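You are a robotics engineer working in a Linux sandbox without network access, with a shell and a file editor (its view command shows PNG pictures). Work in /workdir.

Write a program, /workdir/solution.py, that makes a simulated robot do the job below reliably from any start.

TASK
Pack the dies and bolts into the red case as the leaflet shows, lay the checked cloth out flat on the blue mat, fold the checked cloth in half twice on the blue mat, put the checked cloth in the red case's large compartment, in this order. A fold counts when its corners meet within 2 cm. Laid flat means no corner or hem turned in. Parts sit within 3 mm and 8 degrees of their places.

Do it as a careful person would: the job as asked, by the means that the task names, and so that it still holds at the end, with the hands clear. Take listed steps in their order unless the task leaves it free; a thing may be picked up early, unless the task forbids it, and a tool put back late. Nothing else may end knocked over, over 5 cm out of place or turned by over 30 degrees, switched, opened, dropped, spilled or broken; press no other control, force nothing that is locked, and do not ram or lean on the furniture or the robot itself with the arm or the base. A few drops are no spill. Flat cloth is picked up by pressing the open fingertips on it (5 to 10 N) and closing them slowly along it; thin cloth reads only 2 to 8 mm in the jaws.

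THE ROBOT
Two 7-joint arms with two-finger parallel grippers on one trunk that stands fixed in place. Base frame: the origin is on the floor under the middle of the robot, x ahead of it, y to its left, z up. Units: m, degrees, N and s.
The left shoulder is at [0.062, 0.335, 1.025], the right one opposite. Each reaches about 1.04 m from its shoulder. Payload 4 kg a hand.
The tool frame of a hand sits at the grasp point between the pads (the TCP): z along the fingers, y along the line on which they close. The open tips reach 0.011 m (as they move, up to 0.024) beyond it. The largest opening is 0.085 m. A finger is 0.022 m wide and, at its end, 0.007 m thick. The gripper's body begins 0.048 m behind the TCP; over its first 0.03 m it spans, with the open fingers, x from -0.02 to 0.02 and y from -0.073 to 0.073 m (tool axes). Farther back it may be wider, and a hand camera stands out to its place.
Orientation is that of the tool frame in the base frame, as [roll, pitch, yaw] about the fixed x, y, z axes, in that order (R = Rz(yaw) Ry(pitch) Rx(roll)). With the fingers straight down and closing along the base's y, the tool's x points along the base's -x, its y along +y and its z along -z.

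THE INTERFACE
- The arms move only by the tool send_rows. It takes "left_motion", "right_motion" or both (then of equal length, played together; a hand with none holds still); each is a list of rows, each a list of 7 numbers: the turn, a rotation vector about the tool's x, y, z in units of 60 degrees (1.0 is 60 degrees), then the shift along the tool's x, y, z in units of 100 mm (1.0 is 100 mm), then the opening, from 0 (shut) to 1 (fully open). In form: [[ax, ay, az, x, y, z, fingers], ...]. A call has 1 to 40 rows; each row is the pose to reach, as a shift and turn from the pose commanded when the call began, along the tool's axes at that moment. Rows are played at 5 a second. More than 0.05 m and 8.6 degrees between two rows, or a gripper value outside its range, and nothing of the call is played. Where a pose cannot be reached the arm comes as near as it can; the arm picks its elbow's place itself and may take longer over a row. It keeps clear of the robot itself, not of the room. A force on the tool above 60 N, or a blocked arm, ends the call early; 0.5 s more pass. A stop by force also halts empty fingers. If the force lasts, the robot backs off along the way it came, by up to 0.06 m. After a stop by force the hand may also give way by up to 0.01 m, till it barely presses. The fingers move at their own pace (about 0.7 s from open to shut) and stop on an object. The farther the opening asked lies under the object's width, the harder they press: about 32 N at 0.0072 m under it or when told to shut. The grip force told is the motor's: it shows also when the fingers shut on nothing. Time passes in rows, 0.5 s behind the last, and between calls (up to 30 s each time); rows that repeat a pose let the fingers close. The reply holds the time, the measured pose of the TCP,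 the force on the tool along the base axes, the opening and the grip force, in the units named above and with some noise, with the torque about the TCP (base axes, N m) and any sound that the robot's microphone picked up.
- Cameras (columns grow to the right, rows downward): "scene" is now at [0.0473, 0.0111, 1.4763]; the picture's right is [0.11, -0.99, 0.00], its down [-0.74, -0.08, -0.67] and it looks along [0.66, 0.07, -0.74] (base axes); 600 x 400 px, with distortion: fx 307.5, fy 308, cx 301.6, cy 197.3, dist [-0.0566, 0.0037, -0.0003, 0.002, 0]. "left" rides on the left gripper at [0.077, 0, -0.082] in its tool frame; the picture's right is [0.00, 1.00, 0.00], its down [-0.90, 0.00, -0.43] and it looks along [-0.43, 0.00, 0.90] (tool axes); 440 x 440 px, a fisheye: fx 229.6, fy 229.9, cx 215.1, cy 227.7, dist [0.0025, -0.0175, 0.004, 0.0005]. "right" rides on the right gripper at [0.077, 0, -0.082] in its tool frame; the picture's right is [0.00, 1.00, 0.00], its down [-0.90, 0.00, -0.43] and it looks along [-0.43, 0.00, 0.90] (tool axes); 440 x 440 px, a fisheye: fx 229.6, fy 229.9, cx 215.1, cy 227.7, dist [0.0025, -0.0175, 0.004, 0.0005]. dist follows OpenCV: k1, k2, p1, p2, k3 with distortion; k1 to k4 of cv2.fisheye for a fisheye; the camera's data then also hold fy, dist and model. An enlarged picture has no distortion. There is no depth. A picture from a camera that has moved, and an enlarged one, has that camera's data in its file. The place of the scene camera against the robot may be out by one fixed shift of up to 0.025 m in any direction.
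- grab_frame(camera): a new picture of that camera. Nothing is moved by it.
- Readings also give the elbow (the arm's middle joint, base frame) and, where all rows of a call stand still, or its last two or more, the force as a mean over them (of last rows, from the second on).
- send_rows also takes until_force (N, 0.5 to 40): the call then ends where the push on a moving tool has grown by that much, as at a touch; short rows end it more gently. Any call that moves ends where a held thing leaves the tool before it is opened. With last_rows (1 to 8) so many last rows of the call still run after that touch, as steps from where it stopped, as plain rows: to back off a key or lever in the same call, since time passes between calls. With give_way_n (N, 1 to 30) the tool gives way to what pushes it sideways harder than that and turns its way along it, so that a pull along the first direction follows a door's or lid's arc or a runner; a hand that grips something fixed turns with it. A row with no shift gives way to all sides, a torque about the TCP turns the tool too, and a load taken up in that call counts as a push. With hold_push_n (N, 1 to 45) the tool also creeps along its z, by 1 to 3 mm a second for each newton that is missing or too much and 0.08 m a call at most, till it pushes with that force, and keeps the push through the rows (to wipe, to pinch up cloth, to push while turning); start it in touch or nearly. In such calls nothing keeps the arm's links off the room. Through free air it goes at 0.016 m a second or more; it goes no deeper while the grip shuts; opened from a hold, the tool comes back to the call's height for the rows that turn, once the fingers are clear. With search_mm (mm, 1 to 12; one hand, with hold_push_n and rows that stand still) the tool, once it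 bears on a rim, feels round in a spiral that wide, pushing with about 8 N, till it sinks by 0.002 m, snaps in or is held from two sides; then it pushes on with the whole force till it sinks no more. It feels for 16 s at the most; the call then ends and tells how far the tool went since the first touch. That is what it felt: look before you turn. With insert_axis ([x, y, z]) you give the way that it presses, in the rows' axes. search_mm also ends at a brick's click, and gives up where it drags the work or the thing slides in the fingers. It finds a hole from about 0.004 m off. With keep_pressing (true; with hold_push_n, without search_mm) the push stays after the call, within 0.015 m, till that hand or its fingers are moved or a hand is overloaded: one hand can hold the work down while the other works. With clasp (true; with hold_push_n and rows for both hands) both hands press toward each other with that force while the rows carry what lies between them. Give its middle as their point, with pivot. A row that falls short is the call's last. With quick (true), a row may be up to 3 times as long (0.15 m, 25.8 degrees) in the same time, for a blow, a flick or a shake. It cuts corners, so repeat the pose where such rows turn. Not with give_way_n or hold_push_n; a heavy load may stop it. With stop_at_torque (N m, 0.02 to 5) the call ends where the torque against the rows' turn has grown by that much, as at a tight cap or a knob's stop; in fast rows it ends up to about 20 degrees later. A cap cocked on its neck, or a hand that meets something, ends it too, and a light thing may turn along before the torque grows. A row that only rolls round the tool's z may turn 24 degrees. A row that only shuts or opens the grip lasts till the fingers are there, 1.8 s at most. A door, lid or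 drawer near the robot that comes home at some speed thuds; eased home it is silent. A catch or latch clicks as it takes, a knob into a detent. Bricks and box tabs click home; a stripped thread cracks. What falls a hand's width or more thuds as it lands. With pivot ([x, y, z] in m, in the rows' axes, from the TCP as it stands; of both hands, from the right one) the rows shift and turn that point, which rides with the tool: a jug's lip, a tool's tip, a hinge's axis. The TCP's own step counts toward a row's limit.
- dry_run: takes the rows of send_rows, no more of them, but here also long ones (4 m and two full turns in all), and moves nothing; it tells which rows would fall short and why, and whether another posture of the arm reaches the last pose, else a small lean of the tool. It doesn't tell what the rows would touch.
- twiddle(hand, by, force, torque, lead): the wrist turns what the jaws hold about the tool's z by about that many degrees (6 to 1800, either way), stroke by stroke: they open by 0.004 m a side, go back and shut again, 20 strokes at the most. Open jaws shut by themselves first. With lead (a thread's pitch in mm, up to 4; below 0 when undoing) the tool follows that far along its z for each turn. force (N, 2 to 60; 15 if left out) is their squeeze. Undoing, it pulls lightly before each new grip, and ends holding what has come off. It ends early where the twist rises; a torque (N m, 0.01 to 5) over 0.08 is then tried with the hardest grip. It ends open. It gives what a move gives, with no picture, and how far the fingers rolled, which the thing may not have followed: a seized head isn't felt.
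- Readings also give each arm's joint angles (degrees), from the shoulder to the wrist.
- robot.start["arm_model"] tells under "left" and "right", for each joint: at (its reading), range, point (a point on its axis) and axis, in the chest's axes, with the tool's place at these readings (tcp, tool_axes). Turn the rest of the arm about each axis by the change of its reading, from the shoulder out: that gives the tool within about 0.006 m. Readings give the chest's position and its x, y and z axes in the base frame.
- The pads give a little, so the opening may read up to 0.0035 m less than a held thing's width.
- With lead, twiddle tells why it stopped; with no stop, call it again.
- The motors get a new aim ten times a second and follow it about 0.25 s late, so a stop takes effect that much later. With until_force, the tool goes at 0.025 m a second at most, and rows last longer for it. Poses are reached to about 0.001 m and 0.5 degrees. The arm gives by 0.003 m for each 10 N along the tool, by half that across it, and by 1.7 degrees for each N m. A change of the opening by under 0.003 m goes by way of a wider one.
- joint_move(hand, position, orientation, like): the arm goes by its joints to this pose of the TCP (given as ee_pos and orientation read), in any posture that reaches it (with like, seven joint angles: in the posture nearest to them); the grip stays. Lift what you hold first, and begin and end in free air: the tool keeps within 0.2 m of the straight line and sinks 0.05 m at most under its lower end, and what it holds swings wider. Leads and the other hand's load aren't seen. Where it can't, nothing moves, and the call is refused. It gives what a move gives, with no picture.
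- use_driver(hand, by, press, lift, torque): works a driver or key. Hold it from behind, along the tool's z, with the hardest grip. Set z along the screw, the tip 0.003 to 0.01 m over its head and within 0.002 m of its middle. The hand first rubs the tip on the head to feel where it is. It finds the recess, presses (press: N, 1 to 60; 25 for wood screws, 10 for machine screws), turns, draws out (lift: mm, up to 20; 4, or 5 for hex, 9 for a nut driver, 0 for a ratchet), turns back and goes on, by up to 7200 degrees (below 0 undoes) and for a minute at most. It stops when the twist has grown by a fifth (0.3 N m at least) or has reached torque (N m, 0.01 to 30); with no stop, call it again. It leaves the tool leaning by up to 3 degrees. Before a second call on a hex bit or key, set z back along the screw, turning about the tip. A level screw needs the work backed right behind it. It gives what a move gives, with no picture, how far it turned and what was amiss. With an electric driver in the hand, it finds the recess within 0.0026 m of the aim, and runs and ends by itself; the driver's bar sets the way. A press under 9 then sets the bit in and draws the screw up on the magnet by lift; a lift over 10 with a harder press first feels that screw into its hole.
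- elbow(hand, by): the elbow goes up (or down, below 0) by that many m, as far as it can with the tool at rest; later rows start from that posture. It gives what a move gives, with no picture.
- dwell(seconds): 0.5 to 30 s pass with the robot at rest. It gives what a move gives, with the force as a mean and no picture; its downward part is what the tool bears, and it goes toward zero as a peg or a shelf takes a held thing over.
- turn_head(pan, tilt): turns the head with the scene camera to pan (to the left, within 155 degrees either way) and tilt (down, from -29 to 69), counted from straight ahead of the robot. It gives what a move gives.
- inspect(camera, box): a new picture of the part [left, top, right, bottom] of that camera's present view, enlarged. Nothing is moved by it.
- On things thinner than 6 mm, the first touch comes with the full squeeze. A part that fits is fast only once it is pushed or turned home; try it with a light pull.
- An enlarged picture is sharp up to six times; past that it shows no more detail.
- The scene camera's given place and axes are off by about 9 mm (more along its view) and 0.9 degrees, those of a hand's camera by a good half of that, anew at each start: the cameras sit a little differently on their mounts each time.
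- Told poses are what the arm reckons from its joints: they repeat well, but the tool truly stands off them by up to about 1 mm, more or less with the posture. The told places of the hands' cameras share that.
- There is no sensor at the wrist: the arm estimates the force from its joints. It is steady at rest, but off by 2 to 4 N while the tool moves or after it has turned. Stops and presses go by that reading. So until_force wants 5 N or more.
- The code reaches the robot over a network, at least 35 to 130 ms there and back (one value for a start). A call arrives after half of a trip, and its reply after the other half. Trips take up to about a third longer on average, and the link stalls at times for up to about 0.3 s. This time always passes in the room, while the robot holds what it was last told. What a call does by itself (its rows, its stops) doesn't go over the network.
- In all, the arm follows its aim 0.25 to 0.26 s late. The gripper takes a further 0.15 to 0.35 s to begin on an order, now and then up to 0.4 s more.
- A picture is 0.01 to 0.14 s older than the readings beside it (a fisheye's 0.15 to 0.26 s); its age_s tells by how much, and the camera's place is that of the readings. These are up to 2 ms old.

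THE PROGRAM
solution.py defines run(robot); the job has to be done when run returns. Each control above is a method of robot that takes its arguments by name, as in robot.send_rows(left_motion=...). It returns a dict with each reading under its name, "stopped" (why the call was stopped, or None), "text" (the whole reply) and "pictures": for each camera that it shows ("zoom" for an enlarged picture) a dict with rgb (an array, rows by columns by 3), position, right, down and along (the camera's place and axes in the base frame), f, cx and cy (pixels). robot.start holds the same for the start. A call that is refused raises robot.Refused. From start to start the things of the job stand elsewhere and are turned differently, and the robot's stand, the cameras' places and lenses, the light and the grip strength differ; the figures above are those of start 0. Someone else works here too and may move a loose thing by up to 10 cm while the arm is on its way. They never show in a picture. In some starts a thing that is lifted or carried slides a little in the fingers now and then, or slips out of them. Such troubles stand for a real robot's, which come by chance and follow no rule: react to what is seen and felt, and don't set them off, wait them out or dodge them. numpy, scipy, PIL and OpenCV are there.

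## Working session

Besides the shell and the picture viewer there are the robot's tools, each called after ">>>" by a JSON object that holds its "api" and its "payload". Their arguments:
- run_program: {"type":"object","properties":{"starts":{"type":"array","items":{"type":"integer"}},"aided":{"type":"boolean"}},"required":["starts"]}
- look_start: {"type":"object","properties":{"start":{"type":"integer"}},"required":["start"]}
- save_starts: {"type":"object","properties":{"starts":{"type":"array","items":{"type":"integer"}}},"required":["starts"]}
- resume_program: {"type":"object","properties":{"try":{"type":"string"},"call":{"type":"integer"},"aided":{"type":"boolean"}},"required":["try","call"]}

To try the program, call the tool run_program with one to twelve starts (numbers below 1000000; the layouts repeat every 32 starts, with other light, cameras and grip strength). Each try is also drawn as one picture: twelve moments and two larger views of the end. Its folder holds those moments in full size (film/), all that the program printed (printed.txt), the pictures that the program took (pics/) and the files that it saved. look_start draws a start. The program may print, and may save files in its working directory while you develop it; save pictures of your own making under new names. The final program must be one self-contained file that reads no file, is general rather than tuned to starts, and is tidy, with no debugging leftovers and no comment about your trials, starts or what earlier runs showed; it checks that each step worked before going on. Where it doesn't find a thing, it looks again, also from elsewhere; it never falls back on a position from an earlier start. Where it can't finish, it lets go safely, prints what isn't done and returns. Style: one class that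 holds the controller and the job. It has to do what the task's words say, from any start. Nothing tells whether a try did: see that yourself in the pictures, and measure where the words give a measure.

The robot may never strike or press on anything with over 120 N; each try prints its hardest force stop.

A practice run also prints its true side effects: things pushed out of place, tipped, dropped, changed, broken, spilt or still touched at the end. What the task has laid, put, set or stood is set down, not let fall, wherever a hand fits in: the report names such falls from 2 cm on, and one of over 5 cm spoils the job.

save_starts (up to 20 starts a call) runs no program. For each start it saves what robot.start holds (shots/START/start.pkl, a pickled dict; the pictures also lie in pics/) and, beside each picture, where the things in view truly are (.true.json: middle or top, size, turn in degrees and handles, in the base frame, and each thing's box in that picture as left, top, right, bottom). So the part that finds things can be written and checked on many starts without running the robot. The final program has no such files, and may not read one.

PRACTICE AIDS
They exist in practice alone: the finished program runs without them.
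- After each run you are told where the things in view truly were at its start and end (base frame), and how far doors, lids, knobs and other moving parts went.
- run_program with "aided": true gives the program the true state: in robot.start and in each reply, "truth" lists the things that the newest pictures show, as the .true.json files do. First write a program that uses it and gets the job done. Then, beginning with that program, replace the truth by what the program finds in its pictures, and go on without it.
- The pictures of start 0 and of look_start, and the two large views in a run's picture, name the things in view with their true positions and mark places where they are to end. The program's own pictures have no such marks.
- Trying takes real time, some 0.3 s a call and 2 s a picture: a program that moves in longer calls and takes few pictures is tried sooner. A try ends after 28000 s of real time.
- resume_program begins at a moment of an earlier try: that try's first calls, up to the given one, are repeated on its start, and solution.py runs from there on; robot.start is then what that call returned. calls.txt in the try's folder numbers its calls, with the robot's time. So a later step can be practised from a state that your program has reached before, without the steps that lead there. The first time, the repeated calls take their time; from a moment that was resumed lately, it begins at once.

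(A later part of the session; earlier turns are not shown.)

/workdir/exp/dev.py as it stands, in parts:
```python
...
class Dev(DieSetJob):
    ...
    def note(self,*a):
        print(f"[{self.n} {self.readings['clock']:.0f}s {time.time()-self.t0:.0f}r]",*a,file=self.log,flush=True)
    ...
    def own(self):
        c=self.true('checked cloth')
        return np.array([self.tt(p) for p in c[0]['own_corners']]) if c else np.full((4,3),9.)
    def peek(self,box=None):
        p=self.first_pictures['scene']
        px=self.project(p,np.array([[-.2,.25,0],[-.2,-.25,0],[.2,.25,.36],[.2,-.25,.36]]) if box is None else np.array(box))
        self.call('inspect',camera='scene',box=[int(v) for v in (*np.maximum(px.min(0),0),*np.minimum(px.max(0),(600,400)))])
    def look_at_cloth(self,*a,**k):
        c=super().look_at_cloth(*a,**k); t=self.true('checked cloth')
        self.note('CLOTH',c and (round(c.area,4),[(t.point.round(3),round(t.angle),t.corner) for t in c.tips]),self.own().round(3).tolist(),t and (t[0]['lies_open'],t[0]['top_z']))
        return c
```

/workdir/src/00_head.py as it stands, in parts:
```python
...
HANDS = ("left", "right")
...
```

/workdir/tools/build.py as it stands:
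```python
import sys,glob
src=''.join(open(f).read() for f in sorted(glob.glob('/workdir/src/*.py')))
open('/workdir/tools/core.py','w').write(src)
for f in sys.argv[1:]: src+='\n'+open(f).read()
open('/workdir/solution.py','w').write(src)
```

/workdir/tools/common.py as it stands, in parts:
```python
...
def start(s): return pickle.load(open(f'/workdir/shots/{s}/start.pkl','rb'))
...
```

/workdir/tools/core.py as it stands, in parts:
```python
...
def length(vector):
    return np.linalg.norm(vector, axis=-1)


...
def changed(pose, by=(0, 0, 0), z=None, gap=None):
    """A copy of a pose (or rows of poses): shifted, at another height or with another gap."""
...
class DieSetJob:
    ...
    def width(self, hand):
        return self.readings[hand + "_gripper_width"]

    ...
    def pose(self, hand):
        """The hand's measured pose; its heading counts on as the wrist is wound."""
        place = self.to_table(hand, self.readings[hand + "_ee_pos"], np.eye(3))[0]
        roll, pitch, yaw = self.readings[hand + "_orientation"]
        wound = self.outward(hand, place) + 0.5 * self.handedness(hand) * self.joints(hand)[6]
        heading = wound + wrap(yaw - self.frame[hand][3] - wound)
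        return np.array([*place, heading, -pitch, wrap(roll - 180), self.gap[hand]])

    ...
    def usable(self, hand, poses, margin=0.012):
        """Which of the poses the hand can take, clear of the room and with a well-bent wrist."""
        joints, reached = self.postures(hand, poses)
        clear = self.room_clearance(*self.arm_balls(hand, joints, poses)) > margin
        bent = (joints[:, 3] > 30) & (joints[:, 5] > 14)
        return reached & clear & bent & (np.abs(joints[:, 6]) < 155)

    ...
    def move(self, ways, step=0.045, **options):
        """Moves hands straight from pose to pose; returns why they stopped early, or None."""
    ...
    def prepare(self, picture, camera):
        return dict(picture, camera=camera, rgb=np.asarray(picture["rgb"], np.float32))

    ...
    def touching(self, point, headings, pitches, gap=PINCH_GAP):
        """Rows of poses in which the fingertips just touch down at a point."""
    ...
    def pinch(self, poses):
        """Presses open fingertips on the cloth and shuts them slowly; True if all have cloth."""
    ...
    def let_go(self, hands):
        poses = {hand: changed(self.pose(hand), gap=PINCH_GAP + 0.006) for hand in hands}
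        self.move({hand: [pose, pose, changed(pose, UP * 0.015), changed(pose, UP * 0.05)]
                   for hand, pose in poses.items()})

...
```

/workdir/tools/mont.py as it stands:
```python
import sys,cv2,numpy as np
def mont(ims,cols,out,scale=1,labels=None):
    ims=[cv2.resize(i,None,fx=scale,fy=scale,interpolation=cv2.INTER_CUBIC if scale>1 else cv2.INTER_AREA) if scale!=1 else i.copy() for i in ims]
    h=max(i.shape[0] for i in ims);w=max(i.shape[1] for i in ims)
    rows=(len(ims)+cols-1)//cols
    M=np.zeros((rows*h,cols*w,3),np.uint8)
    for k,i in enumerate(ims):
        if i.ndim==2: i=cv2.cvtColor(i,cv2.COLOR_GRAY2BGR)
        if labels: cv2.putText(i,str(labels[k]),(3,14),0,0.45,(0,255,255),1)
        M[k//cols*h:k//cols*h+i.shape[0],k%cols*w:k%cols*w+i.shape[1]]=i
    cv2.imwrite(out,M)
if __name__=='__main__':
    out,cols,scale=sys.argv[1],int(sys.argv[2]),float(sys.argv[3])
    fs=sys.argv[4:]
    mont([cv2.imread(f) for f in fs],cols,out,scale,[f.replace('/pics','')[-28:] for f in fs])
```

```bash
cd /workdir && cut -c1-330 runs/006_start7/log.txt | tail -52; for s in 4 12 19 13; do echo == $s; tail -8 runs/006_start$s/log.txt | cut -c1-250; done
```

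```text
[33 67s 95r]   inspect {'camera': 'left', 'box': [79, 189, 299, 395]}
[34 69s 100r]   send_rows {'left_motion': 8} l[-0.1258  0.2594  0.0759  0.114  -0.1     0.      0.06  ] F[-1.5, 2.7, 0.2] w0.0605 g0.1  
[35 71s 102r]   send_rows {'left_motion': 7} l[ 0.0015  0.1689  0.0994 -9.586   0.1     0.1     0.06  ] F[-1.2, 3.5, 0.6] w0.0605 g0.1  
[36 71s 103r]   inspect {'camera': 'left', 'box': [137, 177, 267, 307]}
[37 74s 107r]   send_rows {'left_motion': 6} l[-0.0004  0.1698  0.0994 -9.586  -0.      0.1     0.    ] F[-1.3, 3.5, -0.5] w0.0283 g35.9  
[38 74s 109r]   inspect {'camera': 'left', 'box': [82, 196, 304, 391]}
[39 77s 113r]   send_rows {'left_motion': 8} l[-0.1685  0.3101  0.0755 -0.186   0.1    -0.1     0.06  ] F[-2.4, 3.4, 0.8] w0.0605 g0.1  {'heard': 'thud'}
[40 79s 116r]   send_rows {'left_motion': 7} l[ -0.1869   0.1533   0.1149 -15.586   -0.1      0.2      0.06  ] F[-1.1, 3.7, 1.0] w0.0605 g0.2  {'heard': 'thud, thud'}
[41 79s 117r]   inspect {'camera': 'left', 'box': [139, 170, 271, 302]}
[42 82s 122r]   send_rows {'left_motion': 6} l[ -0.1873   0.1533   0.1156 -15.486   -0.1     -0.3      0.    ] F[-1.1, 3.0, 1.1] w0.0125 g36.0  
[43 82s 123r]   inspect {'camera': 'left', 'box': [80, 190, 297, 394]}
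[44 85s 128r]   send_rows {'left_motion': 7} l[-0.1246  0.3093  0.0749 -0.086   0.1    -0.1     0.06  ] F[-1.8, 3.3, 0.5] w0.06 g0.0  
[44 85s 128r] heap [0.0809 0.2211 0.    ] [0.1541 0.2128 0.0185]
[45 88s 131r]   send_rows {'left_motion': 10} l[0.084  0.2212 0.0295 0.014  5.     0.1    0.026 ] F[-0.8, 2.6, 1.6] w0.0259 g0.0  
[46 91s 143r]   send_rows {'left_motion': 8, 'hold_push_n': 7} l[ 0.0851  0.2211  0.0269 -0.186   5.1     0.      0.    ] F[-1.2, 2.2, 6.5] w0.0 g28.8  
[47 92s 147r]   send_rows {'left_motion': 2} l[ 0.0838  0.2211  0.0418 -0.186   4.9     0.      0.    ] F[-0.6, 2.8, 0.2] w0.0 g28.8  
[48 99s 155r]   send_rows {'left_motion': 29} l[ -0.1256  -0.1287   0.032  -38.786   -0.1      0.3      0.    ] F[-0.6, 3.7, 0.2] w0.0 g29.3  
[49 101s 158r]   send_rows {'left_motion': 4} l[ -0.1257  -0.1275   0.081  -38.686   -0.2      0.3      0.032 ] F[-0.9, 2.7, 0.1] w0.0319 g0.0  
[50 103s 160r]   send_rows {'left_motion': 9, 'right_motion': 9} l[ -0.0567   0.0257   0.2655 -23.586   11.5     -0.2      0.085 ] F[-0.6, 2.2, 0.9] w0.0852 g0.0 r[-0.2591 -0.5122  0.1993  0.1086 -0.1     0.1     0.085 ] F[4.8, 1.1, -0.8] w0.0852 g0.0  
[51 103s 161r]   inspect {'camera': 'left', 'box': [73, 39, 346, 309]}
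[51 103s 161r] CLOTH (0.0069, [(array([0.083, 0.174]), 65, False), (array([0.118, 0.092]), 142, False), (array([0.152, 0.076]), 96, False), (array([0.179, 0.109]), 142, False), (array([0.179, 0.174]), 90, False)]) [[0.124, 0.3, 0.004], [0.189, 0.264, 0.005], [0.121, 0.106, 0.004], [0.059, 0.225, 0.01]] (0.3, 0.8)
[51 103s 162r] pair 35.87607487856438 150.50606754165165 {'left': array([  0.0995,   0.163 ,   0.0266, -32.3618,  10.    ,   0.    ,   0.026 ]), 'right': array([  0.1417,   0.0809,   0.0233, 416.6159,  50.    ,   0.    ,   0.026 ])} (Tip(point=array([0.0828, 0.1736]), inward=np.float64(-32.36176822182168), angle=np.float64(64.72
[52 109s 170r]   send_rows {'left_motion': 21, 'right_motion': 21} l[  0.0991   0.1636   0.032  -32.286    9.9      0.       0.026 ] F[-0.3, 3.3, 0.5] w0.0259 g0.0 r[ 0.1436  0.08    0.0295 56.5086 50.     -0.3     0.026 ] F[3.8, -1.3, 1.5] w0.0264 g0.2  
[53 113s 190r]   send_rows {'left_motion': 8, 'right_motion': 8, 'hold_push_n': 7} l[  0.1008   0.1632   0.0298 -32.386    9.8      0.1      0.    ] F[-2.1, 4.3, 6.6] w0.0 g24.1 r[ 0.1492  0.088   0.0295 56.5086 50.5    -0.2     0.    ] F[1.1, -2.8, 9.0] w0.0019 g33.7  
[54 114s 197r]   send_rows {'left_motion': 3, 'right_motion': 3} l[  0.0999   0.1627   0.0454 -32.386    9.7      0.       0.    ] F[-1.2, 2.8, 1.1] w0.0 g23.8 r[ 0.1484  0.0882  0.0393 56.5086 50.     -0.2     0.    ] F[4.0, -1.3, -0.9] w0.0019 g34.0  
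[54 114s 197r] missed [0.0, 0.0019]
[55 116s 204r]   send_rows {'left_motion': 4, 'right_motion': 4} l[  0.0988   0.1627   0.0948 -32.386    9.7      0.       0.032 ] F[-1.6, 2.9, 0.2] w0.0319 g0.1 r[ 0.1478  0.0886  0.0898 56.5086 50.     -0.2     0.032 ] F[4.4, -0.9, -0.6] w0.0319 g0.1  
[56 121s 210r]   send_rows {'left_motion': 20, 'right_motion': 20} l[ -0.0556   0.025    0.2653 -23.686   11.3      0.       0.085 ] F[-1.4, 3.9, 0.7] w0.0847 g0.1 r[-0.257  -0.5125  0.2017 -0.0914 -0.1    -0.1     0.085 ] F[4.5, 1.4, -0.7] w0.0852 g0.2  
[57 121s 211r]   inspect {'camera': 'left', 'box': [74, 39, 346, 309]}
[57 121s 211r] CLOTH (0.0067, [(array([0.067, 0.174]), 38, False), (array([0.154, 0.078]), 95, False), (array([0.179, 0.117]), 153, False), (array([0.179, 0.174]), 90, False)]) [[0.124, 0.301, 0.005], [0.189, 0.264, 0.005], [0.126, 0.1, 0.004], [0.045, 0.203, 0.008]] (0.3, 0.799)
[57 121s 212r] pair 38.68742690790059 150.30697677843278 {'left': array([  0.0848,   0.1673,   0.0259, -19.1702,   5.    ,   0.    ,   0.026 ]), 'right': array([  0.1415,   0.0852,   0.0243, 409.4449,  45.    ,   0.    ,   0.026 ])} (Tip(point=array([0.0669, 0.1736]), inward=np.float64(-19.1702458618628), angle=np.float64(38.340
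[58 127s 220r]   send_rows {'left_motion': 21, 'right_motion': 21} l[  0.0848   0.1675   0.0314 -19.286    5.3     -0.1      0.026 ] F[-1.6, 2.5, 0.2] w0.0264 g0.1 r[ 0.1392  0.0862  0.0305 49.7086 45.     -0.1     0.026 ] F[4.1, -0.9, -0.3] w0.0259 g0.1  
[59 131s 242r]   send_rows {'left_motion': 8, 'right_motion': 8, 'hold_push_n': 7} l[  0.0875   0.1686   0.0294 -19.186    5.2      0.4      0.    ] F[-0.2, 4.9, 7.5] w0.0017 g35.9 r[ 0.1488  0.0952  0.0302 49.9086 45.8    -0.2     0.    ] F[1.2, -3.8, 7.2] w0.0019 g35.9  
[60 132s 247r]   send_rows {'left_motion': 3, 'right_motion': 3} l[  0.0856   0.1672   0.0435 -19.186    5.       0.       0.    ] F[-1.7, 3.3, 0.9] w0.0017 g35.4 r[ 0.147   0.0952  0.0386 49.8086 45.1     0.      0.    ] F[3.5, -2.2, -1.6] w0.0019 g35.7  
[61 135s 263r]   send_rows {'left_motion': 10, 'right_motion': 10} l[  0.0916   0.0652   0.3351 -45.286   35.6     -1.       0.    ] F[-0.6, -5.1, -0.2] w0.0017 g35.6 r[ 0.0904 -0.0667  0.336  45.2086 40.8     0.6     0.    ] F[5.1, 9.3, -0.1] w0.0019 g36.2  
[62 136s 269r]   send_rows {'left_motion': 31, 'right_motion': 31, 'until_force': 6} l[  0.0887   0.0636   0.3365 -45.886   36.2     -1.5      0.    ] F[-1.8, -3.1, -0.5] w0.0017 g35.9 r[ 0.0875 -0.0668  0.339  44.9086 41.      1.3     0.    ] F[1.1, 3.4, -1.2] w0.0019 g36.1 stopped in row 4 (right hand): the force on the tool c
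[62 136s 269r] stretched 0.10718277820906276 stopped in row 4 (right hand): the force on the tool changed by as much as was asked; the commanded pose now lies on the row's line, as far along as the tool got [0.0017, 0.0019]
[63 136s 270r]   inspect {'camera': 'scene', 'box': [231, 68, 400, 246]}
[64 141s 296r]   send_rows {'left_motion': 19, 'right_motion': 19} l[ -0.1241   0.0574   0.0295 -44.386   -0.2     -0.3      0.    ] F[-1.3, -2.2, 2.1] w0.0017 g35.1 r[ -0.1213  -0.0569   0.0323 -14.9914   0.6     -0.1      0.    ] F[1.8, 1.0, 5.2] w0.0017 g35.5  
[65 143s 303r]   send_rows {'left_motion': 4, 'right_motion': 4} l[ -0.1244   0.0571   0.0778 -44.586   -0.3     -0.1      0.032 ] F[-0.8, -1.5, 0.2] w0.0324 g0.1 r[ -0.1233  -0.0572   0.0768 -14.9914   0.1      0.1      0.032 ] F[-0.3, 1.0, -0.9] w0.0317 g0.1  
[66 147s 308r]   send_rows {'left_motion': 14, 'right_motion': 14} l[ -0.0567   0.0241   0.2653 -23.886   11.3      0.2      0.085 ] F[-1.4, -1.2, 0.1] w0.0852 g0.1 r[-0.2583 -0.5106  0.2035  0.0086 -0.2    -0.2     0.085 ] F[0.4, 1.4, 0.1] w0.0847 g0.0  
[67 147s 309r]   inspect {'camera': 'left', 'box': [74, 38, 347, 309]}
[67 147s 309r] CLOTH (0.0495, [(array([-0.144,  0.022]), 177, False), (array([-0.142, -0.062]), 137, False), (array([ 0.101, -0.091]), 97, True), (array([ 0.108, -0.024]), 158, False), (array([0.114, 0.097]), 83, True), (array([-0.148,  0.104]), 87, True)]) [[0.118, 0.099, 0.004], [0.104, -0.092, 0.004], [-0.113, -0.029, 0.004],
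[67 147s 311r] pair 478.51015039391 82.88026010410275 {'left': array([ -0.1376,   0.0914,   0.0256, -49.632 ,   0.    ,   0.    ,   0.026 ]), 'right': array([  0.0965,   0.0816,   0.0259, 401.6975,  35.    ,   0.    ,   0.026 ])} (Tip(point=array([-0.148 ,  0.1036]), inward=np.float64(-49.63195630019494), angle=np.float64(87.205
[68 153s 318r]   send_rows {'left_motion': 20, 'right_motion': 20} l[ -0.1379   0.0915   0.0315 -49.686   -0.1      0.       0.026 ] F[-1.0, -2.2, 0.8] w0.0259 g0.1 r[ 0.096   0.0819  0.0311 41.9086 34.9    -0.4     0.026 ] F[0.4, -0.2, 3.2] w0.0264 g0.2  
[69 157s 327r]   send_rows {'left_motion': 8, 'right_motion': 8, 'hold_push_n': 7} l[ -0.1356   0.0913   0.0285 -49.486    0.5      0.3      0.    ] F[-0.3, -1.0, 7.7] w0.0 g35.3 r[ 0.0974  0.0868  0.0305 41.8086 35.2     0.      0.    ] F[-5.0, 0.2, 7.2] w0.0017 g36.1  
[70 158s 330r]   send_rows {'left_motion': 3, 'right_motion': 3} l[ -0.1374   0.0906   0.0437 -49.486    0.3      0.1      0.    ] F[0.9, -1.7, -0.6] w0.0 g35.2 r[ 0.0979  0.0842  0.0431 41.8086 34.9    -0.2     0.    ] F[-2.0, 0.9, -1.3] w0.0017 g35.9  
[70 158s 330r] missed [0.0, 0.0017]
[71 160s 333r]   send_rows {'left_motion': 4, 'right_motion': 4} l[ -0.1374   0.0908   0.0937 -49.486    0.3      0.1      0.032 ] F[-1.5, -0.9, -0.1] w0.0319 g0.1 r[ 0.099   0.0851  0.0945 41.8086 34.9    -0.1     0.032 ] F[1.0, 0.0, 1.4] w0.0317 g0.0  
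[72 164s 337r]   send_rows {'left_motion': 19, 'right_motion': 19} l[ -0.0561   0.024    0.2644 -23.686   10.9      0.1      0.085 ] F[-1.8, -1.1, 0.2] w0.0852 g0.1 r[-0.2593 -0.5122  0.1997  0.1086  0.2    -0.2     0.085 ] F[0.7, 0.9, 1.4] w0.0852 g0.0  
[73 164s 339r]   inspect {'camera': 'left', 'box': [73, 37, 347, 308]}
[73 164s 339r] CLOTH (0.0509, [(array([-0.143, -0.061]), 136, False), (array([ 0.101, -0.09 ]), 99, True), (array([0.108, 0.105]), 80, True), (array([-0.151,  0.112]), 70, True)]) [[0.111, 0.105, 0.01], [0.104, -0.092, 0.004], [-0.114, -0.029, 0.004], [-0.148, 0.114, 0.01]] (0.73, 0.77)
== 4
  File "solution.py", line 824, in run
    s.spread_step(c)
    ~~~~~~~~~~~~~^^^
  File "solution.py", line 740, in spread_step
    for pair in itertools.combinations(cloth.tips, 2):
                                       ^^^^^^^^^^
AttributeError: 'NoneType' object has no attribute 'tips'

== 12
  File "solution.py", line 824, in run
    s.spread_step(c)
    ~~~~~~~~~~~~~^^^
  File "solution.py", line 740, in spread_step
    for pair in itertools.combinations(cloth.tips, 2):
                                       ^^^^^^^^^^
AttributeError: 'NoneType' object has no attribute 'tips'

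== 19
  File "solution.py", line 824, in run
    s.spread_step(c)
    ~~~~~~~~~~~~~^^^
  File "solution.py", line 740, in spread_step
    for pair in itertools.combinations(cloth.tips, 2):
                                       ^^^^^^^^^^
AttributeError: 'NoneType' object has no attribute 'tips'

== 13
[48 120s 196r]   send_rows {'left_motion': 14, 'right_motion': 14} l[-0.0245 -0.0007  0.0316 51.1392 -0.1     0.      0.026 ] F[1.1, 0.8, 1.2] w0.0255 g0.0 r[-0.1639 -0.1168  0.0302 20.5886 -0.3    -0.2     0.026 ] F[2.4, -2.3, -1.2] w0.0255 g0.0  
[49 123s 201r]   send_rows {'left_motion': 8, 'right_motion': 8, 'hold_push_n': 7} l[-0.024  -0.0007  0.0276 51.1392  0.1    -0.1     0.    ] F[-0.6, 0.2, 5.3] w0.0 g31.9 r[-0.1629 -0.1164  0.0247 20.7886 -0.     -0.3     0.    ] F[2.0, -2.7, 6.2] w0
[50 124s 203r]   send_rows {'left_motion': 3, 'right_motion': 3} l[-0.0245 -0.0009  0.0444 51.1392  0.1     0.      0.    ] F[0.8, 0.4, 0.8] w0.0 g32.8 r[-0.1642 -0.1176  0.0396 20.6886 -0.3    -0.3     0.    ] F[2.3, -3.1, -2.7] w0.0 g35.7  
[50 124s 203r] missed [0.0, 0.0]
[51 127s 207r]   send_rows {'left_motion': 4, 'right_motion': 4} l[-0.0243 -0.001   0.0947 51.1392  0.1    -0.1     0.032 ] F[1.5, 1.0, 2.6] w0.0319 g0.0 r[-0.1638 -0.1176  0.0886 20.7886 -0.3    -0.3     0.032 ] F[3.1, -3.0, -1.4] w0.0319 g0.0  
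[52 131s 212r]   send_rows {'left_motion': 13, 'right_motion': 13} l[ -0.0528   0.0235   0.2654 -23.2608  11.2     -0.1      0.085 ] F[1.9, 1.8, 1.9] w0.0851 g0.1 r[-0.246  -0.5069  0.199  -0.0114  0.3     0.2     0.085 ] F[2.3, -3.0, -0.7] w0.0851 g
[53 131s 213r]   inspect {'camera': 'left', 'box': [82, 42, 346, 304]}
[53 131s 213r] CLOTH (0.0165, [(array([-0.179, -0.174]), 86, False), (array([-0.143, -0.174]), 74, False), (array([-0.144, -0.147]), 140, False), (array([-0.152, -0.139]), 112, False), (array([-0.15 , -0.118]), 145, False), (array([-0.137, -0.086]), 
```

```bash
cd /workdir && for s in 0 2 4 7 9 12 13 19; do grep -h "'left': array" runs/006_start$s/log.txt | head -1 | sed 's/array//g; s/  */ /g' | cut -c1-420; done
```

```text
[16 43s 57r] {'left': ([0.6979, 0.0584, 0.739 , 0.0387]), 'right': ([ 0.6965, 0.0566, 0.7407, -0.3572]), 'scene': ([0.6775, 0.055 , 0.74 , 0. ])} {'left': ([ 0.0022, -0.0029, 0.0026, 0.0001, -0.0012, -0.0025]), 'right': ([-0.0019, -0.0013, -0.0027, -0.0064, 0.0126, 0.0052]), 'scene': ([0., 0., 0., 0., 0., 0.])} [-inf, np.float64(0.4320000000000002)] [{'name': 'blue mat', 'top': [0.697, 0.06, 0.742], 'size': [0.356, 0
[16 43s 62r] {'left': ([0.6986, 0.0594, 0.7382, 0.1288]), 'right': ([ 0.6963, 0.0579, 0.7393, -0.1783]), 'scene': ([ 0.6775, 0.0525, 0.74 , -0. ])} {'left': ([ 0.0068, -0.003 , 0.003 , -0.0041, -0.012 , 0.0029]), 'right': ([ 0.0029, -0.0045, 0.0104, -0.0125, 0.0146, 0.0017]), 'scene': ([0., 0., 0., 0., 0., 0.])} [-inf, np.float64(0.4320000000000002)] [{'name': 'blue mat', 'top': [0.697, 0.06, 0.742], 'size': [0.356, 
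[16 44s 63r] {'left': ([0.6968, 0.0577, 0.7392, 0.0887]), 'right': ([0.6947, 0.0597, 0.7406, 0.0438]), 'scene': ([ 0.68 , 0.0625, 0.74 , -0. ])} {'left': ([ 0.0043, -0.0055, 0.0038, -0.0094, 0.0007, -0.0079]), 'right': ([ 0.0013, -0.0038, -0.0035, -0.0122, 0.0063, -0.0044]), 'scene': ([0., 0., 0., 0., 0., 0.])} [-inf, np.float64(0.4320000000000002)] [{'name': 'blue mat', 'top': [0.697, 0.06, 0.742], 'size': [0.356, 0
[16 41s 56r] {'left': ([0.6956, 0.0597, 0.7385, 0.186 ]), 'right': ([0.6959, 0.0626, 0.7376, 0.0914]), 'scene': ([ 0.7025, 0.0575, 0.74 , -0. ])} {'left': ([ 0.003 , -0.0059, 0.0141, -0.0052, 0.0021, -0.0082]), 'right': ([-0.0041, -0.0044, -0.0006, 0.0031, 0.0033, -0.0036]), 'scene': ([0., 0., 0., 0., 0., 0.])} [-inf, np.float64(0.4320000000000002)] [{'name': 'blue mat', 'top': [0.697, 0.06, 0.742], 'size': [0.356, 0
[15 41s 62r] {'left': ([0.697 , 0.0588, 0.7389, 0.2624]), 'right': ([ 0.6961, 0.0578, 0.7375, -0.0981]), 'scene': ([ 0.6975, 0.0575, 0.74 , -0. ])} {'left': ([ 0.0061, 0. , 0.0013, -0.0045, -0.0105, -0.0071]), 'right': ([-0.0035, -0.0009, 0.0049, 0.002 , 0.0099, 0.0093]), 'scene': ([0., 0., 0., 0., 0., 0.])} [-inf, np.float64(0.4280000000000002)] [{'name': 'blue mat', 'top': [0.697, 0.06, 0.742], 'size': [0.356, 0.36
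[16 41s 61r] {'left': ([0.6958, 0.061 , 0.7381, 0.0197]), 'right': ([ 0.6983, 0.0613, 0.7387, -0.2765]), 'scene': ([ 0.7025, 0.0675, 0.74 , -0. ])} {'left': ([ 0.0024, 0.0014, 0.0002, -0.0044, -0.0117, -0.0058]), 'right': ([-0.0029, 0.0021, -0.0011, -0.0103, 0.0077, 0.0034]), 'scene': ([0., 0., 0., 0., 0., 0.])} [-inf, np.float64(0.4320000000000002)] [{'name': 'blue mat', 'top': [0.697, 0.06, 0.742], 'size': [0.356, 
[15 42s 62r] {'left': ([0.6981, 0.0601, 0.7383, 0.1608]), 'right': ([ 0.6967, 0.0585, 0.7412, -0.0886]), 'scene': ([ 0.6875, 0.0525, 0.74 , -0. ])} {'left': ([-0.0003, -0.0028, -0.0005, -0.0099, -0.0079, -0.003 ]), 'right': ([-0.0011, -0.0022, 0.0029, -0.0099, 0.0045, 0.0075]), 'scene': ([0., 0., 0., 0., 0., 0.])} [-inf, np.float64(0.4280000000000002)] [{'name': 'blue mat', 'top': [0.697, 0.06, 0.742], 'size': [0.356
[16 44s 65r] {'left': ([0.6949, 0.0612, 0.7387, 0.151 ]), 'right': ([ 0.6976, 0.0605, 0.7378, -0.0266]), 'scene': ([ 0.6958, 0.0549, 0.74 , -0.924 ])} {'left': ([ 0.0019, -0.0044, -0.0062, -0.0068, 0.0007, -0.015 ]), 'right': ([ 0.0006, -0.0005, -0.0078, -0.0007, 0.0126, -0.0015]), 'scene': ([0., 0., 0., 0., 0., 0.])} [-inf, np.float64(0.4280000000000002)] [{'name': 'blue mat', 'top': [0.697, 0.06, 0.742], 'size': [0
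```

```bash
cd /workdir && for s in 0 2 9; do echo == $s; grep -E "hold_push|stretched|missed|heap|CLOTH" runs/006_start$s/log.txt | sed 's/array//g; s/  */ /g; s/send_rows.*7}//' | cut -c1-260; done; ls runs/006_start0/pics | tr '\n' ' '
```

```text
== 0
[34 72s 101r] heap [0.1503 0.2865 0. ] [0.1503 0.2865 0. ]
[36 78s 128r]  l[ 0.1548 0.2901 0.0287 0.1613 20.3 0.5 0. ] F[-2.3, 6.2, 7.0] w0.0016 g31.3 
[41 91s 184r] CLOTH (0.024, [(([-0.166, -0.118]), 122, False), (([-0.065, -0.128]), 156, False), (([ 0.046, -0.026]), 142, False), (([0.046, 0.012]), 118, True), (([-0.016, 0.053]), 97, True), (([-0.079, 0.021]), 149, False), (([-0.156, -0.038]), 76, True)]) [
[43 101s 217r]  l[-0.0238 0.0401 0.0285 44.6613 0.5 -0.5 0. ] F[-2.2, 2.2, 8.1] w0.0021 g27.5 r[ -0.1513 -0.0522 0.0271 101.5572 0.2 -0.8 0. ] F[2.2, -0.4, 7.2] w0.0016 g31.9 
[46 108s 260r] stretched 0.21070428455025952 stopped in row 10 (right hand): the force on the tool changed by as much as was asked; the commanded pose now lies on the row's line, as far along as the tool got [0.0016, 0.0016]
[51 118s 306r] CLOTH (0.0444, [(([-0.152, -0.118]), 85, False), (([ 0.072, -0.109]), 87, True), (([0.045, 0.096]), 79, False), (([-0.088, 0.112]), 128, True), (([-0.11 , 0.118]), 134, False), (([-0.153, 0.095]), 109, False), (([-0.138, -0.026]), 146, False)]) 
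[53 132s 337r]  l[-0.0978 0.0969 0.0291 48.7613 -0.1 -0.5 0. ] F[2.0, -1.9, 6.8] w0.0021 g32.0 r[ 0.0663 -0.0962 0.0288 -25.2428 15.3 1. 0. ] F[-2.4, 4.8, 6.4] w0.0016 g31.8 
[56 138s 366r] stretched 0.253650303626782 stopped in row 6 (right hand): the force on the tool changed by as much as was asked; the commanded pose now lies on the row's line, as far along as the tool got [0.0021, 0.0021]
[61 148s 401r] CLOTH (0.0343, [(([-0.14 , -0.139]), 66, True), (([ 0.039, -0.003]), 97, True), (([-0.121, 0.169]), 133, False), (([-0.143, 0.156]), 97, False), (([-0.145, 0.119]), 170, False), (([-0.16, -0.11]), 130, False)]) [[-0.132, -0.135, 0.023], [-0.022,
[63 157s 419r]  l[ 0.0289 -0.0044 0.0287 -9.3387 5.3 -0.5 0. ] F[0.0, 0.4, 5.7] w0.0 g25.2 r[-0.1403 -0.1228 0.0267 93.7572 0.2 -0.5 0. ] F[2.1, -1.1, 7.8] w0.0021 g31.8 
[64 158s 424r] missed [0.0, 0.0021]
[67 166s 435r] CLOTH (0.0374, [(([-0.163, -0.146]), 39, True), (([ 0.045, -0.016]), 80, True), (([-0.045, 0.174]), 116, False), (([-0.13 , 0.157]), 116, False)]) [[-0.158, -0.142, 0.015], [-0.009, 0.062, 0.02], [-0.059, 0.208, 0.029], [0.045, -0.015, 0.011]] (
== 2
[39 81s 121r] heap [0.1259 0.2504 0. ] [0.1259 0.2504 0. ]
[41 92s 170r]  l[ 0.13 0.2496 0.0298 -0.1288 15.4 0.2 0. ] F[-0.1, -4.8, 7.1] w0.0019 g6.8 
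[46 104s 223r] CLOTH (0.0249, [(([-0.142, -0.119]), 127, False), (([-0.084, -0.12 ]), 123, False), (([ 0.047, -0.01 ]), 145, False), (([0.058, 0.045]), 100, True), (([-0.081, 0.065]), 105, False), (([-0.141, -0.043]), 160, True), (([-0.172, -0.064]), 102, Fals
[48 114s 255r]  l[ 0.0496 0.0356 0.0301 21.6712 5.1 -0.4 0. ] F[1.1, -5.2, 7.6] w0.0 g19.5 r[ -0.132 -0.0564 0.0287 112.2783 -0.1 -0.7 0. ] F[2.8, -0.6, 6.9] w0.0016 g22.6 
[49 116s 263r] missed [0.0, 0.0016]
[52 122s 275r] CLOTH (0.0249, [(([-0.149, -0.116]), 120, False), (([-0.078, -0.118]), 133, False), (([0.058, 0.052]), 74, True), (([-0.081, 0.066]), 102, False), (([-0.169, -0.057]), 99, False)]) [[0.0, 0.016, 0.008], [0.057, 0.055, 0.007], [-0.085, 0.039, 0.0
[54 135s 321r]  l[ 0.0502 0.0448 0.0308 42.8712 10.5 -0.2 0. ] F[-0.1, -4.3, 5.9] w0.0016 g29.8 r[-0.1378 -0.1034 0.0286 52.3783 0.4 0.1 0. ] F[0.7, -1.5, 5.9] w0.0019 g17.7 
[57 142s 362r] stretched 0.28891383188883574 stopped in row 10 (right hand): the force on the tool changed by as much as was asked; the commanded pose now lies on the row's line, as far along as the tool got [0.0016, 0.0016]
[62 153s 402r] CLOTH (0.0226, [(([-0.169, -0.165]), 61, True), (([-0.131, -0.135]), 126, False), (([-0.012, -0.035]), 89, True), (([-0.13 , 0.146]), 70, True)]) [[-0.106, 0.046, 0.005], [-0.124, 0.142, 0.013], [-0.013, -0.033, 0.02], [-0.168, -0.157, 0.007]] (
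[64 166s 434r]  l[-0.1351 0.1303 0.0297 67.0712 -0.1 -0.6 0. ] F[2.4, 0.5, 6.9] w0.0019 g24.4 r[ -0.0227 -0.027 0.0286 -24.9217 5.1 0.4 0. ] F[-2.2, 0.6, 7.5] w0.0019 g7.8 
[67 173s 460r] stretched 0.18645613318671628 stopped in row 4 (left hand): the force on the tool changed by as much as was asked; the commanded pose now lies on the row's line, as far along as the tool got [0.0019, 0.0]
[72 184s 499r] CLOTH (0.0228, [(([0.064, 0.004]), 108, False), (([0.089, 0.154]), 101, False), (([0.061, 0.158]), 149, True), (([-0.151, 0.079]), 45, False)]) [[0.062, 0.03, 0.006], [-0.114, 0.07, 0.031], [0.061, 0.058, 0.007], [0.054, 0.15, 0.004]] (0.32, 0.7
== 9
[33 71s 109r] heap [0.1672 0.2414 0. ] [0.1672 0.2414 0. ]
[35 77s 133r]  l[ 0.1719 0.2427 0.0298 -0.1624 20.2 0.4 0. ] F[-1.8, -0.8, 6.7] w0.0017 g31.6 
[40 90s 193r] CLOTH (0.0252, [(([-0.166, -0.103]), 139, False), (([-0.141, -0.126]), 152, False), (([-0.076, -0.152]), 126, False), (([ 0.013, -0.107]), 89, True), (([ 0.003, -0.055]), 166, False), (([-0.016, 0.058]), 100, True), (([-0.053, 0.051]), 135, False
[42 99s 225r]  l[-0.0229 0.043 0.0286 61.7376 0.2 -0.3 0. ] F[-0.2, -1.4, 6.8] w0.0011 g31.8 r[ 0.0002 -0.1018 0.0293 -16.3019 0.1 0.5 0. ] F[5.0, -2.4, 6.7] w0.0017 g32.0 
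[45 110s 277r] stretched 0.3680285385298454 None [0.0, 0.0017]
[50 121s 328r] CLOTH (0.0103, [(([-0.176, -0.174]), 21, True), (([ 0.124, -0.174]), 97, False), (([ 0.127, -0.152]), 98, False), (([ 0.093, -0.14 ]), 107, True), (([ 0.062, -0.106]), 102, True)]) [[-0.175, -0.163, 0.024], [0.071, -0.123, 0.004], [0.091, -0.138
[52 132s 361r]  l[-0.1592 -0.177 0.0291 10.1376 0.8 -1.1 0. ] F[1.9, -6.6, 7.7] w0.0031 g32.1 r[ 0.0561 -0.1225 0.0312 64.2981 30.1 -0.8 0. ] F[0.1, -1.4, 7.5] w0.0008 g32.0 
[55 139s 398r] stretched 0.21477250772208734 stopped in row 4 (left hand): the force on the tool changed by as much as was asked; the commanded pose now lies on the row's line, as far along as the tool got [0.002, 0.0003]
[60 148s 422r] CLOTH (0.0138, [(([0.084, 0.015]), 127, False), (([ 0.154, -0.04 ]), 90, True), (([ 0.175, -0.015]), 134, False), (([0.179, 0.059]), 147, False), (([0.179, 0.174]), 77, False)]) [[0.269, 0.056, 0.031], [0.205, 0.119, 0.002], [0.155, -0.042, 0.00
[62 158s 444r]  l[ 0.1695 0.1599 0.0303 36.7376 30.1 -0.5 0. ] F[-2.3, -0.9, 7.0] w0.0017 g32.2 r[ 0.1574 -0.0265 0.0308 50.0981 35.4 -0.3 0. ] F[-1.5, -1.2, 6.8] w0.0017 g32.2 
[65 165s 479r] stretched 0.23332777462981058 stopped in row 10 (right hand): the force on the tool changed by as much as was asked; the commanded pose now lies on the row's line, as far along as the tool got [0.0017, 0.0017]
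[70 176s 518r] CLOTH (0.0219, [(([-0.136, -0.079]), 154, False), (([-0.14 , -0.118]), 61, True), (([-0.086, -0.094]), 117, False), (([-0.029, -0.028]), 89, True), (([-0.015, 0.121]), 64, True), (([-0.091, 0.12 ]), 142, False), (([-0.125, 0.121]), 100, False)])
000_left.json 000_left.png 000_right.json 000_right.png 000_scene.json 000_scene.png 007_right.json 007_right.png 010_right.json 010_right.png 012_right.json 012_right.png 016_left.json 016_left.png 019_left.json 019_left.png 021_left.json 021_left.png 024_zoom.json 024_zoom.png 026_zoom.json 026_zoom.png 029_zoom.json 029_zoom.png 031_zoom.json 031_zoom.png 034_zoom.json 034_zoom.png 036_zoom.json 036_zoom.png 040_zoom.json 040_zoom.png 042_zoom.json 042_zoom.png 054_zoom.json 054_zoom.png 062_zoom.json 062_zoom.png 067_zoom.json 067_zoom.png 075_zoom.json 075_zoom.png 080_zoom.json 080_zoom.png 088_zoom.json 088_zoom.png 
```

```bash
cd /workdir && python3 tools/mont.py view/a.png 4 1 runs/006_start0/pics/{024,026,031,054,062,067,075,080}_zoom.png
```

```text
(no output)
```

View /workdir/view/a.png

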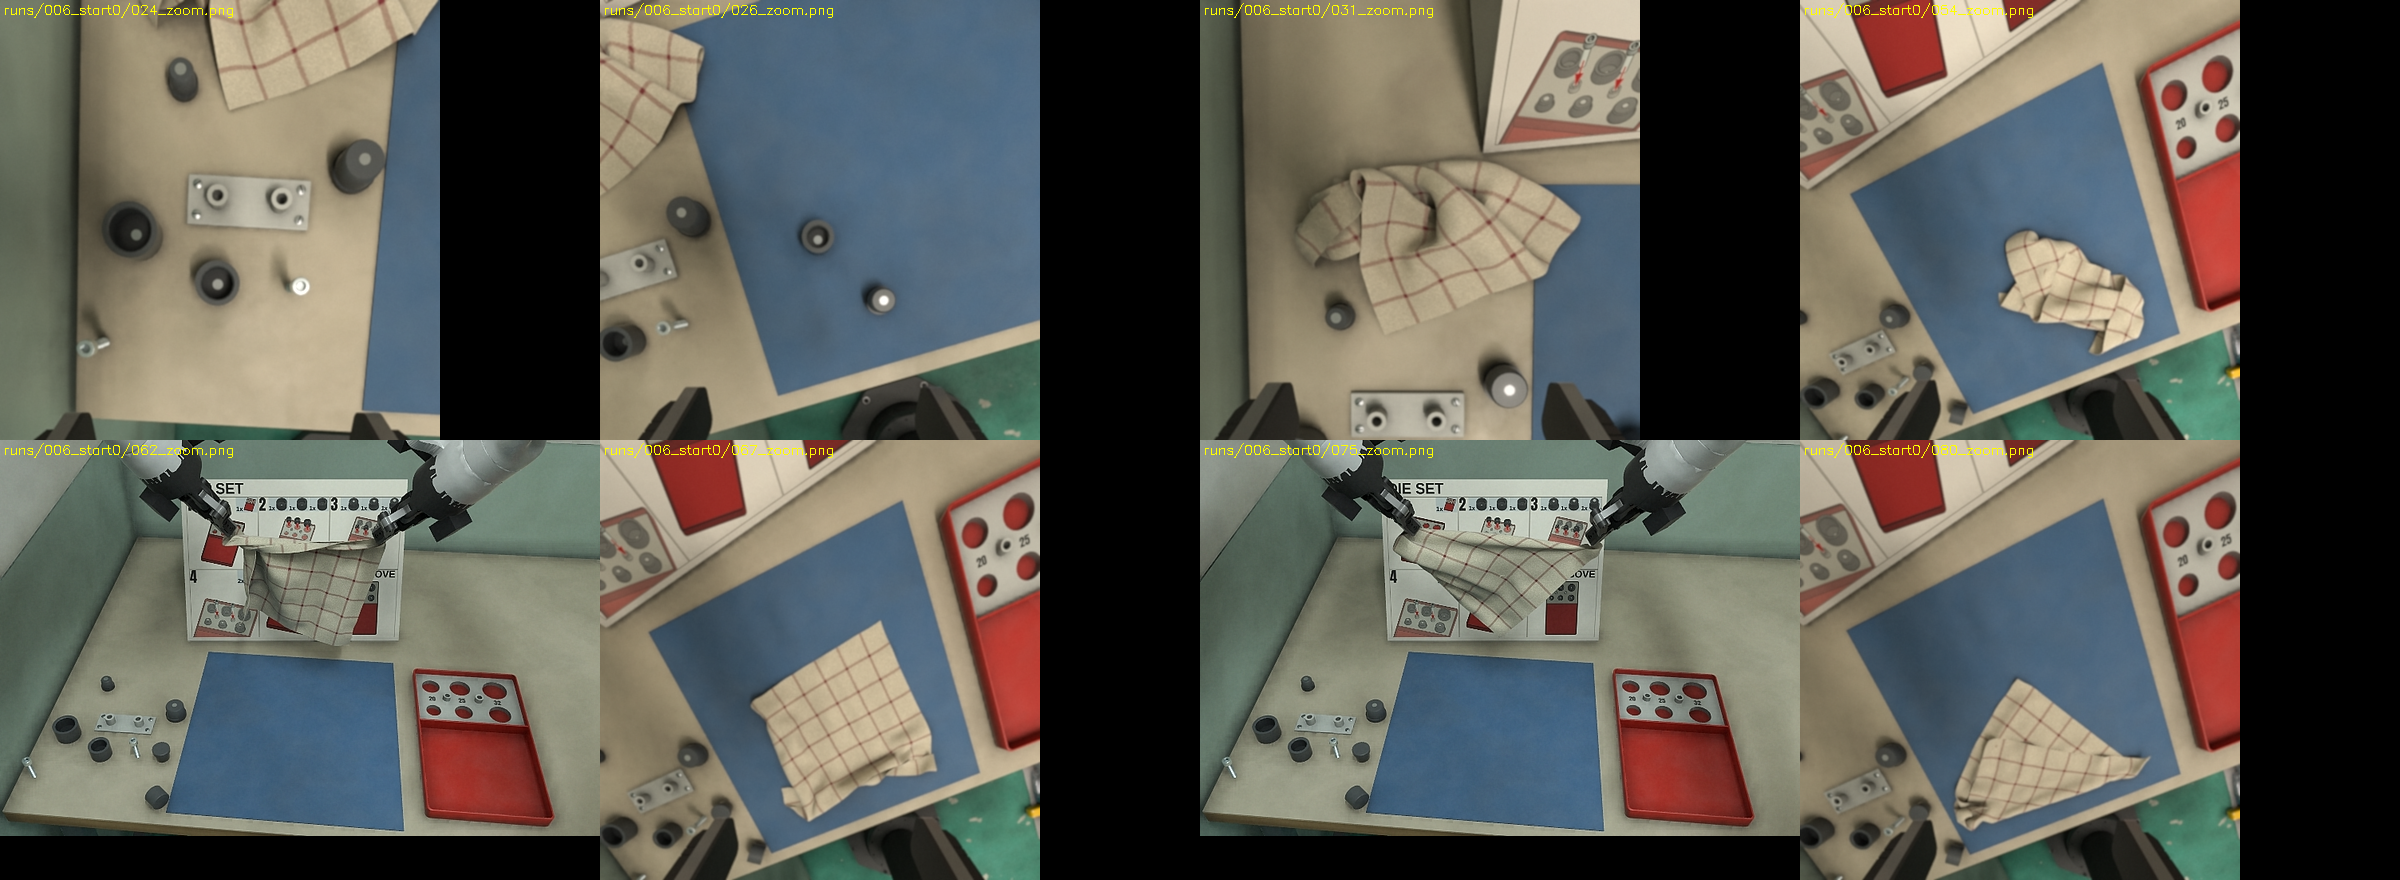

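```bash
cd /workdir && tail -3 runs/006_start7/calls.txt | cut -c1-200; cat >> exp/dev.py <<'EOF'
    @classmethod
    def resume(cls,robot,run):
        import glob,re
        s=cls.__new__(cls); d=pickle.load(open(sorted(glob.glob(f'/workdir/runs/{run}/p*.pkl'))[-1],'rb'))
        s.__dict__.update(d['state']); s.robot=robot; s.n=0; s.t0=time.time(); s.log=open('log.txt','w')
        s.readings={**d['readings'],**robot.start}
        st=pickle.load(open(f"/workdir/shots/{run.split('start')[1]}/start.pkl",'rb'))
        s.first_pictures={n:s.prepare(st['pictures'][n],n) for n in s.frame}
        s.gap={h:(s.width(h) if s.readings[h+'_grasp_force']<3 else 0) for h in HANDS}
        return s
EOF
cat > exp/e4.py <<'EOF'
class E(Dev):
    def is_corner(self,p,t): return bool(length(self.own()[:,:2]-t.point).min()<.014)
    def at(self,hand,p,heading,gap=0.,pitch=None):
        for pt in ([pitch] if pitch is not None else range(0,66,3)):
            q=self.touching(np.array(p,float),heading,float(pt),gap)
            if self.usable(hand,q)[0]: return q[0]
        self.note('unusable',hand,p,heading,pitch); return q[0]
    def two(self,x,z,span,heading=0,pitch=None,y=0):
        return {h:self.at(h,(x,y+sg*span/2,z),-sg*heading,0.,pitch) for h,sg in zip(HANDS,(1,-1))}
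    def thru(self,*st,**o): return self.move({h:[q[h] for q in st] for h in st[0]},**o)
def run(robot):
    s=E.resume(robot,'006_start7')
    try:
        g=.03
        s.pinch({'left':s.at('left',(.111-.014,.105-.026,.002),0,g),'right':s.at('right',(.104-.014,-.092+.026,.002),15,g)})
        s.thru(s.two(.08,.15,.16,20),s.two(.12,.30,.18,15),step=.035)
        s.peek()
        s.thru(s.two(.12,.30,.26,15),step=.004,until_force=5)
        sp=s.pose('left')[1]-s.pose('right')[1]; s.note('span',sp)
        s.peek(); sp-=.018
        s.thru(s.two(.18,.28,sp,15),s.two(.15,.24,sp,15),s.two(-.10,.03,sp),s.two(-.13,.004,sp),step=.03)
        s.peek([[-.2,.2,0],[-.2,-.2,0],[.2,.2,.05],[.2,-.2,.05]])
        s.move({h:[changed(s.pose(h),gap=g*k) for k in (0,0,.25,.5,.75,1,1)] for h in ['left']},hold_push_n=4)
        s.let_go(HANDS)
        s.look_at_cloth()
    except Exception: s.note(traceback.format_exc()); print('EXC')
EOF
python3 tools/build.py exp/dev.py exp/e4.py
cat > tools/lg.sh <<'EOF'
#!/bin/bash
# compact log
sed 's/array//g; s/np.float64//g; s/  */ /g; s/send_rows//; s/_motion//g; s/\[ /[/g; s/ \]/]/g' /workdir/runs/$1/log.txt | grep -E "${2:-.}" | cut -c1-${3:-260}
EOF
chmod +x tools/lg.sh
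```

```text
71 159.9 s send_rows
72 164.4 s send_rows
73 164.4 s inspect
```

>>> {"api": "resume_program", "payload": {"try": "006_start7", "call": 73, "aided": true}}

```text
start 7: the program ran to its end; ended at 196 s after 13 calls; force stops 0; side effects: dc medium spigot on the floor; picture: runs/007_start7/film.png
truly, at the start (base frame, m): small socket die middle [0.731, 0.3, 0.751], turned -147.0 degrees; small spigot die middle [0.557, 0.25, 0.752], turned -169.0 degrees; medium socket die middle [0.696, 0.134, 0.754], turned -175.0 degrees; medium spigot die middle [0.696, 0.229, 0.754], turned 180.0 degrees; large socket die middle [0.619, 0.326, 0.753], turned -88.0 degrees; large spigot die middle [0.686, 0.441, 0.753], turned -125.0 degrees; die bolt middle [0.581, 0.453, 0.761], turned -49.0 degrees; die bolt middle [0.508, 0.212, 0.761], turned -26.0 degrees; checked cloth middle [0.849, 0.273, 0.757], its own corners [[0.819, 0.361, 0.743], [0.884, 0.325, 0.744], [0.816, 0.166, 0.743], [0.758, 0.283, 0.746]], 29% lying open; blue mat top [0.697, 0.06, 0.742], turned -90.0 degrees; red case's large compartment top [0.629, -0.245, 0.744], turned -90.0 degrees
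truly, at the end (base frame, m): small socket die middle [0.731, 0.3, 0.751], turned -147.0 degrees; small spigot die middle [0.512, 0.259, 0.751], turned 137.0 degrees; medium socket die middle [0.589, 0.359, 0.752], turned 156.0 degrees; medium spigot die middle [-0.136, 0.402, 0.014], turned -88.0 degrees; large socket die middle [0.619, 0.326, 0.753], turned -89.0 degrees; large spigot die middle [0.686, 0.441, 0.753], turned -125.0 degrees; die bolt middle [0.581, 0.453, 0.761], turned -49.0 degrees; die bolt middle [0.57, 0.369, 0.761], turned -25.0 degrees; checked cloth middle [0.643, 0.062, 0.745], its own corners [[0.576, 0.171, 0.746], [0.571, -0.057, 0.747], [0.775, -0.062, 0.743], [0.761, 0.202, 0.743]], 83% lying open; blue mat top [0.697, 0.06, 0.742], turned -90.0 degrees; red case's large compartment top [0.629, -0.245, 0.744], turned -90.0 degrees; red die case middle [0.692, -0.245, 0.752], turned -90.0 degrees; leaflet middle [1.035, -0.006, 0.873], turned -107.0 degrees
```

```bash
cd /workdir; tools/lg.sh 007_start7; tail -1 runs/007_start7/calls.txt; ls runs/007_start7/pics | grep png | tail -5;  python3 tools/mont.py view/a.png 2 1 $(ls runs/007_start7/pics/*zoom.png | tail -4)
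```

```text
[1 169s 5r]  {'left': 17, 'right': 17} l[0.1006 0.079 0.0321 -0.186 11.9 -0.1 0.03] F[-1.5, -1.0, 0.2] w0.0295 g0.0 r[0.0912 -0.0666 0.0332 14.7086 17.9 0.2 0.03] F[-0.1, 1.1, 1.1] w0.0305 g0.1 
[2 172s 17r]  {'left': 8, 'right': 8, 'hold_push_n': 7} l[0.1045 0.0766 0.03 -0.186 12.2 -0.4 0.] F[-2.4, -2.9, 7.1] w0.0019 g35.9 r[0.0944 -0.0622 0.0329 14.9086 18.4 0.4 0.] F[-2.0, 1.3, 7.7] w0.0019 g33.2 
[3 174s 22r]  {'left': 3, 'right': 3} l[0.1028 0.0794 0.0425 -0.186 11.9 -0.1 0.] F[-0.6, -1.8, -0.4] w0.0019 g35.9 r[0.0937 -0.0651 0.0456 14.9086 18. 0.1 0.] F[-0.4, 0.4, -0.6] w0.0019 g33.1 
[4 176s 32r]  {'left': 9, 'right': 9} l[0.1163 0.09 0.3245 -14.986 27. -0.1 0.] F[-1.5, -2.6, 0.6] w0.0019 g35.9 r[0.1139 -0.0914 0.3238 14.9086 33.1 0.1 0.] F[0.8, 1.6, -0.5] w0.0019 g32.8 
[5 176s 33r] inspect {'camera': 'scene', 'box': [231, 68, 400, 246]}
[6 178s 39r]  {'left': 11, 'right': 11, 'until_force': 5} l[0.1148 0.0912 0.3234 -14.986 27.1 -0.8 0.] F[0.8, -2.7, -0.4] w0.0019 g36.3 r[0.1137 -0.0923 0.3233 15.2086 32.5 0.6 0.] F[-0.6, 1.9, 0.3] w0.0019 g33.5 stopped in row 4 (left hand): the force on the 
[6 178s 39r] span 0.1834453474183727
[7 178s 40r] inspect {'camera': 'scene', 'box': [231, 68, 400, 246]}
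[8 182s 57r]  {'left': 18, 'right': 18} l[-0.1269 0.0857 0.0303 0.514 0.6 0.7 0.] F[2.0, -0.8, 3.0] w0.0019 g35.7 r[-0.1283 -0.0841 0.0347 -0.4914 0.3 -0.2 0.] F[2.6, -0.7, 7.4] w0.0019 g33.2 
[9 182s 58r] inspect {'camera': 'scene', 'box': [245, 144, 368, 244]}
[10 186s 71r]  {'left': 7, 'hold_push_n': 4} l[-0.1281 0.0863 0.0286 0.614 0.3 0.7 0.03] F[1.1, 0.4, 4.1] w0.0305 g0.1 
[11 193s 93r]  {'left': 4, 'right': 4} l[-0.1276 0.0861 0.0773 0.614 0.2 0.7 0.032] F[0.1, -0.1, 0.4] w0.0324 g0.1 r[-0.1298 -0.0844 0.0796 -0.4914 -0.2 -0.6 0.032] F[-0.7, 0.2, 0.7] w0.0319 g0.2 
[12 196s 96r]  {'left': 14, 'right': 14} l[-0.0564 0.0241 0.2646 -23.686 11.3 0.3 0.085] F[0.5, -0.4, -1.6] w0.0852 g0.1 r[-0.2596 -0.5115 0.1994 -0.0914 -0. 0.3 0.085] F[-0.4, -0.2, 1.1] w0.0852 g0.0 
[13 196s 98r] inspect {'camera': 'left', 'box': [74, 38, 347, 309]}
[13 196s 98r] CLOTH (0.0582, [(([-0.154, -0.124]), 105, False), (([0.077, -0.12]), 93, True), (([0.063, 0.14]), 84, True), (([-0.158, 0.119]), 99, False)]) [[-0.119, 0.112, 0.007], [-0.125, -0.116, 0.008], [0.079, -0.122, 0.004], [0.066, 0.142, 0.004]] (0.83, 
86 196.3 s inspect
095_zoom.png
101_zoom.png
103_zoom.png
105_zoom.png
111_zoom.png
```

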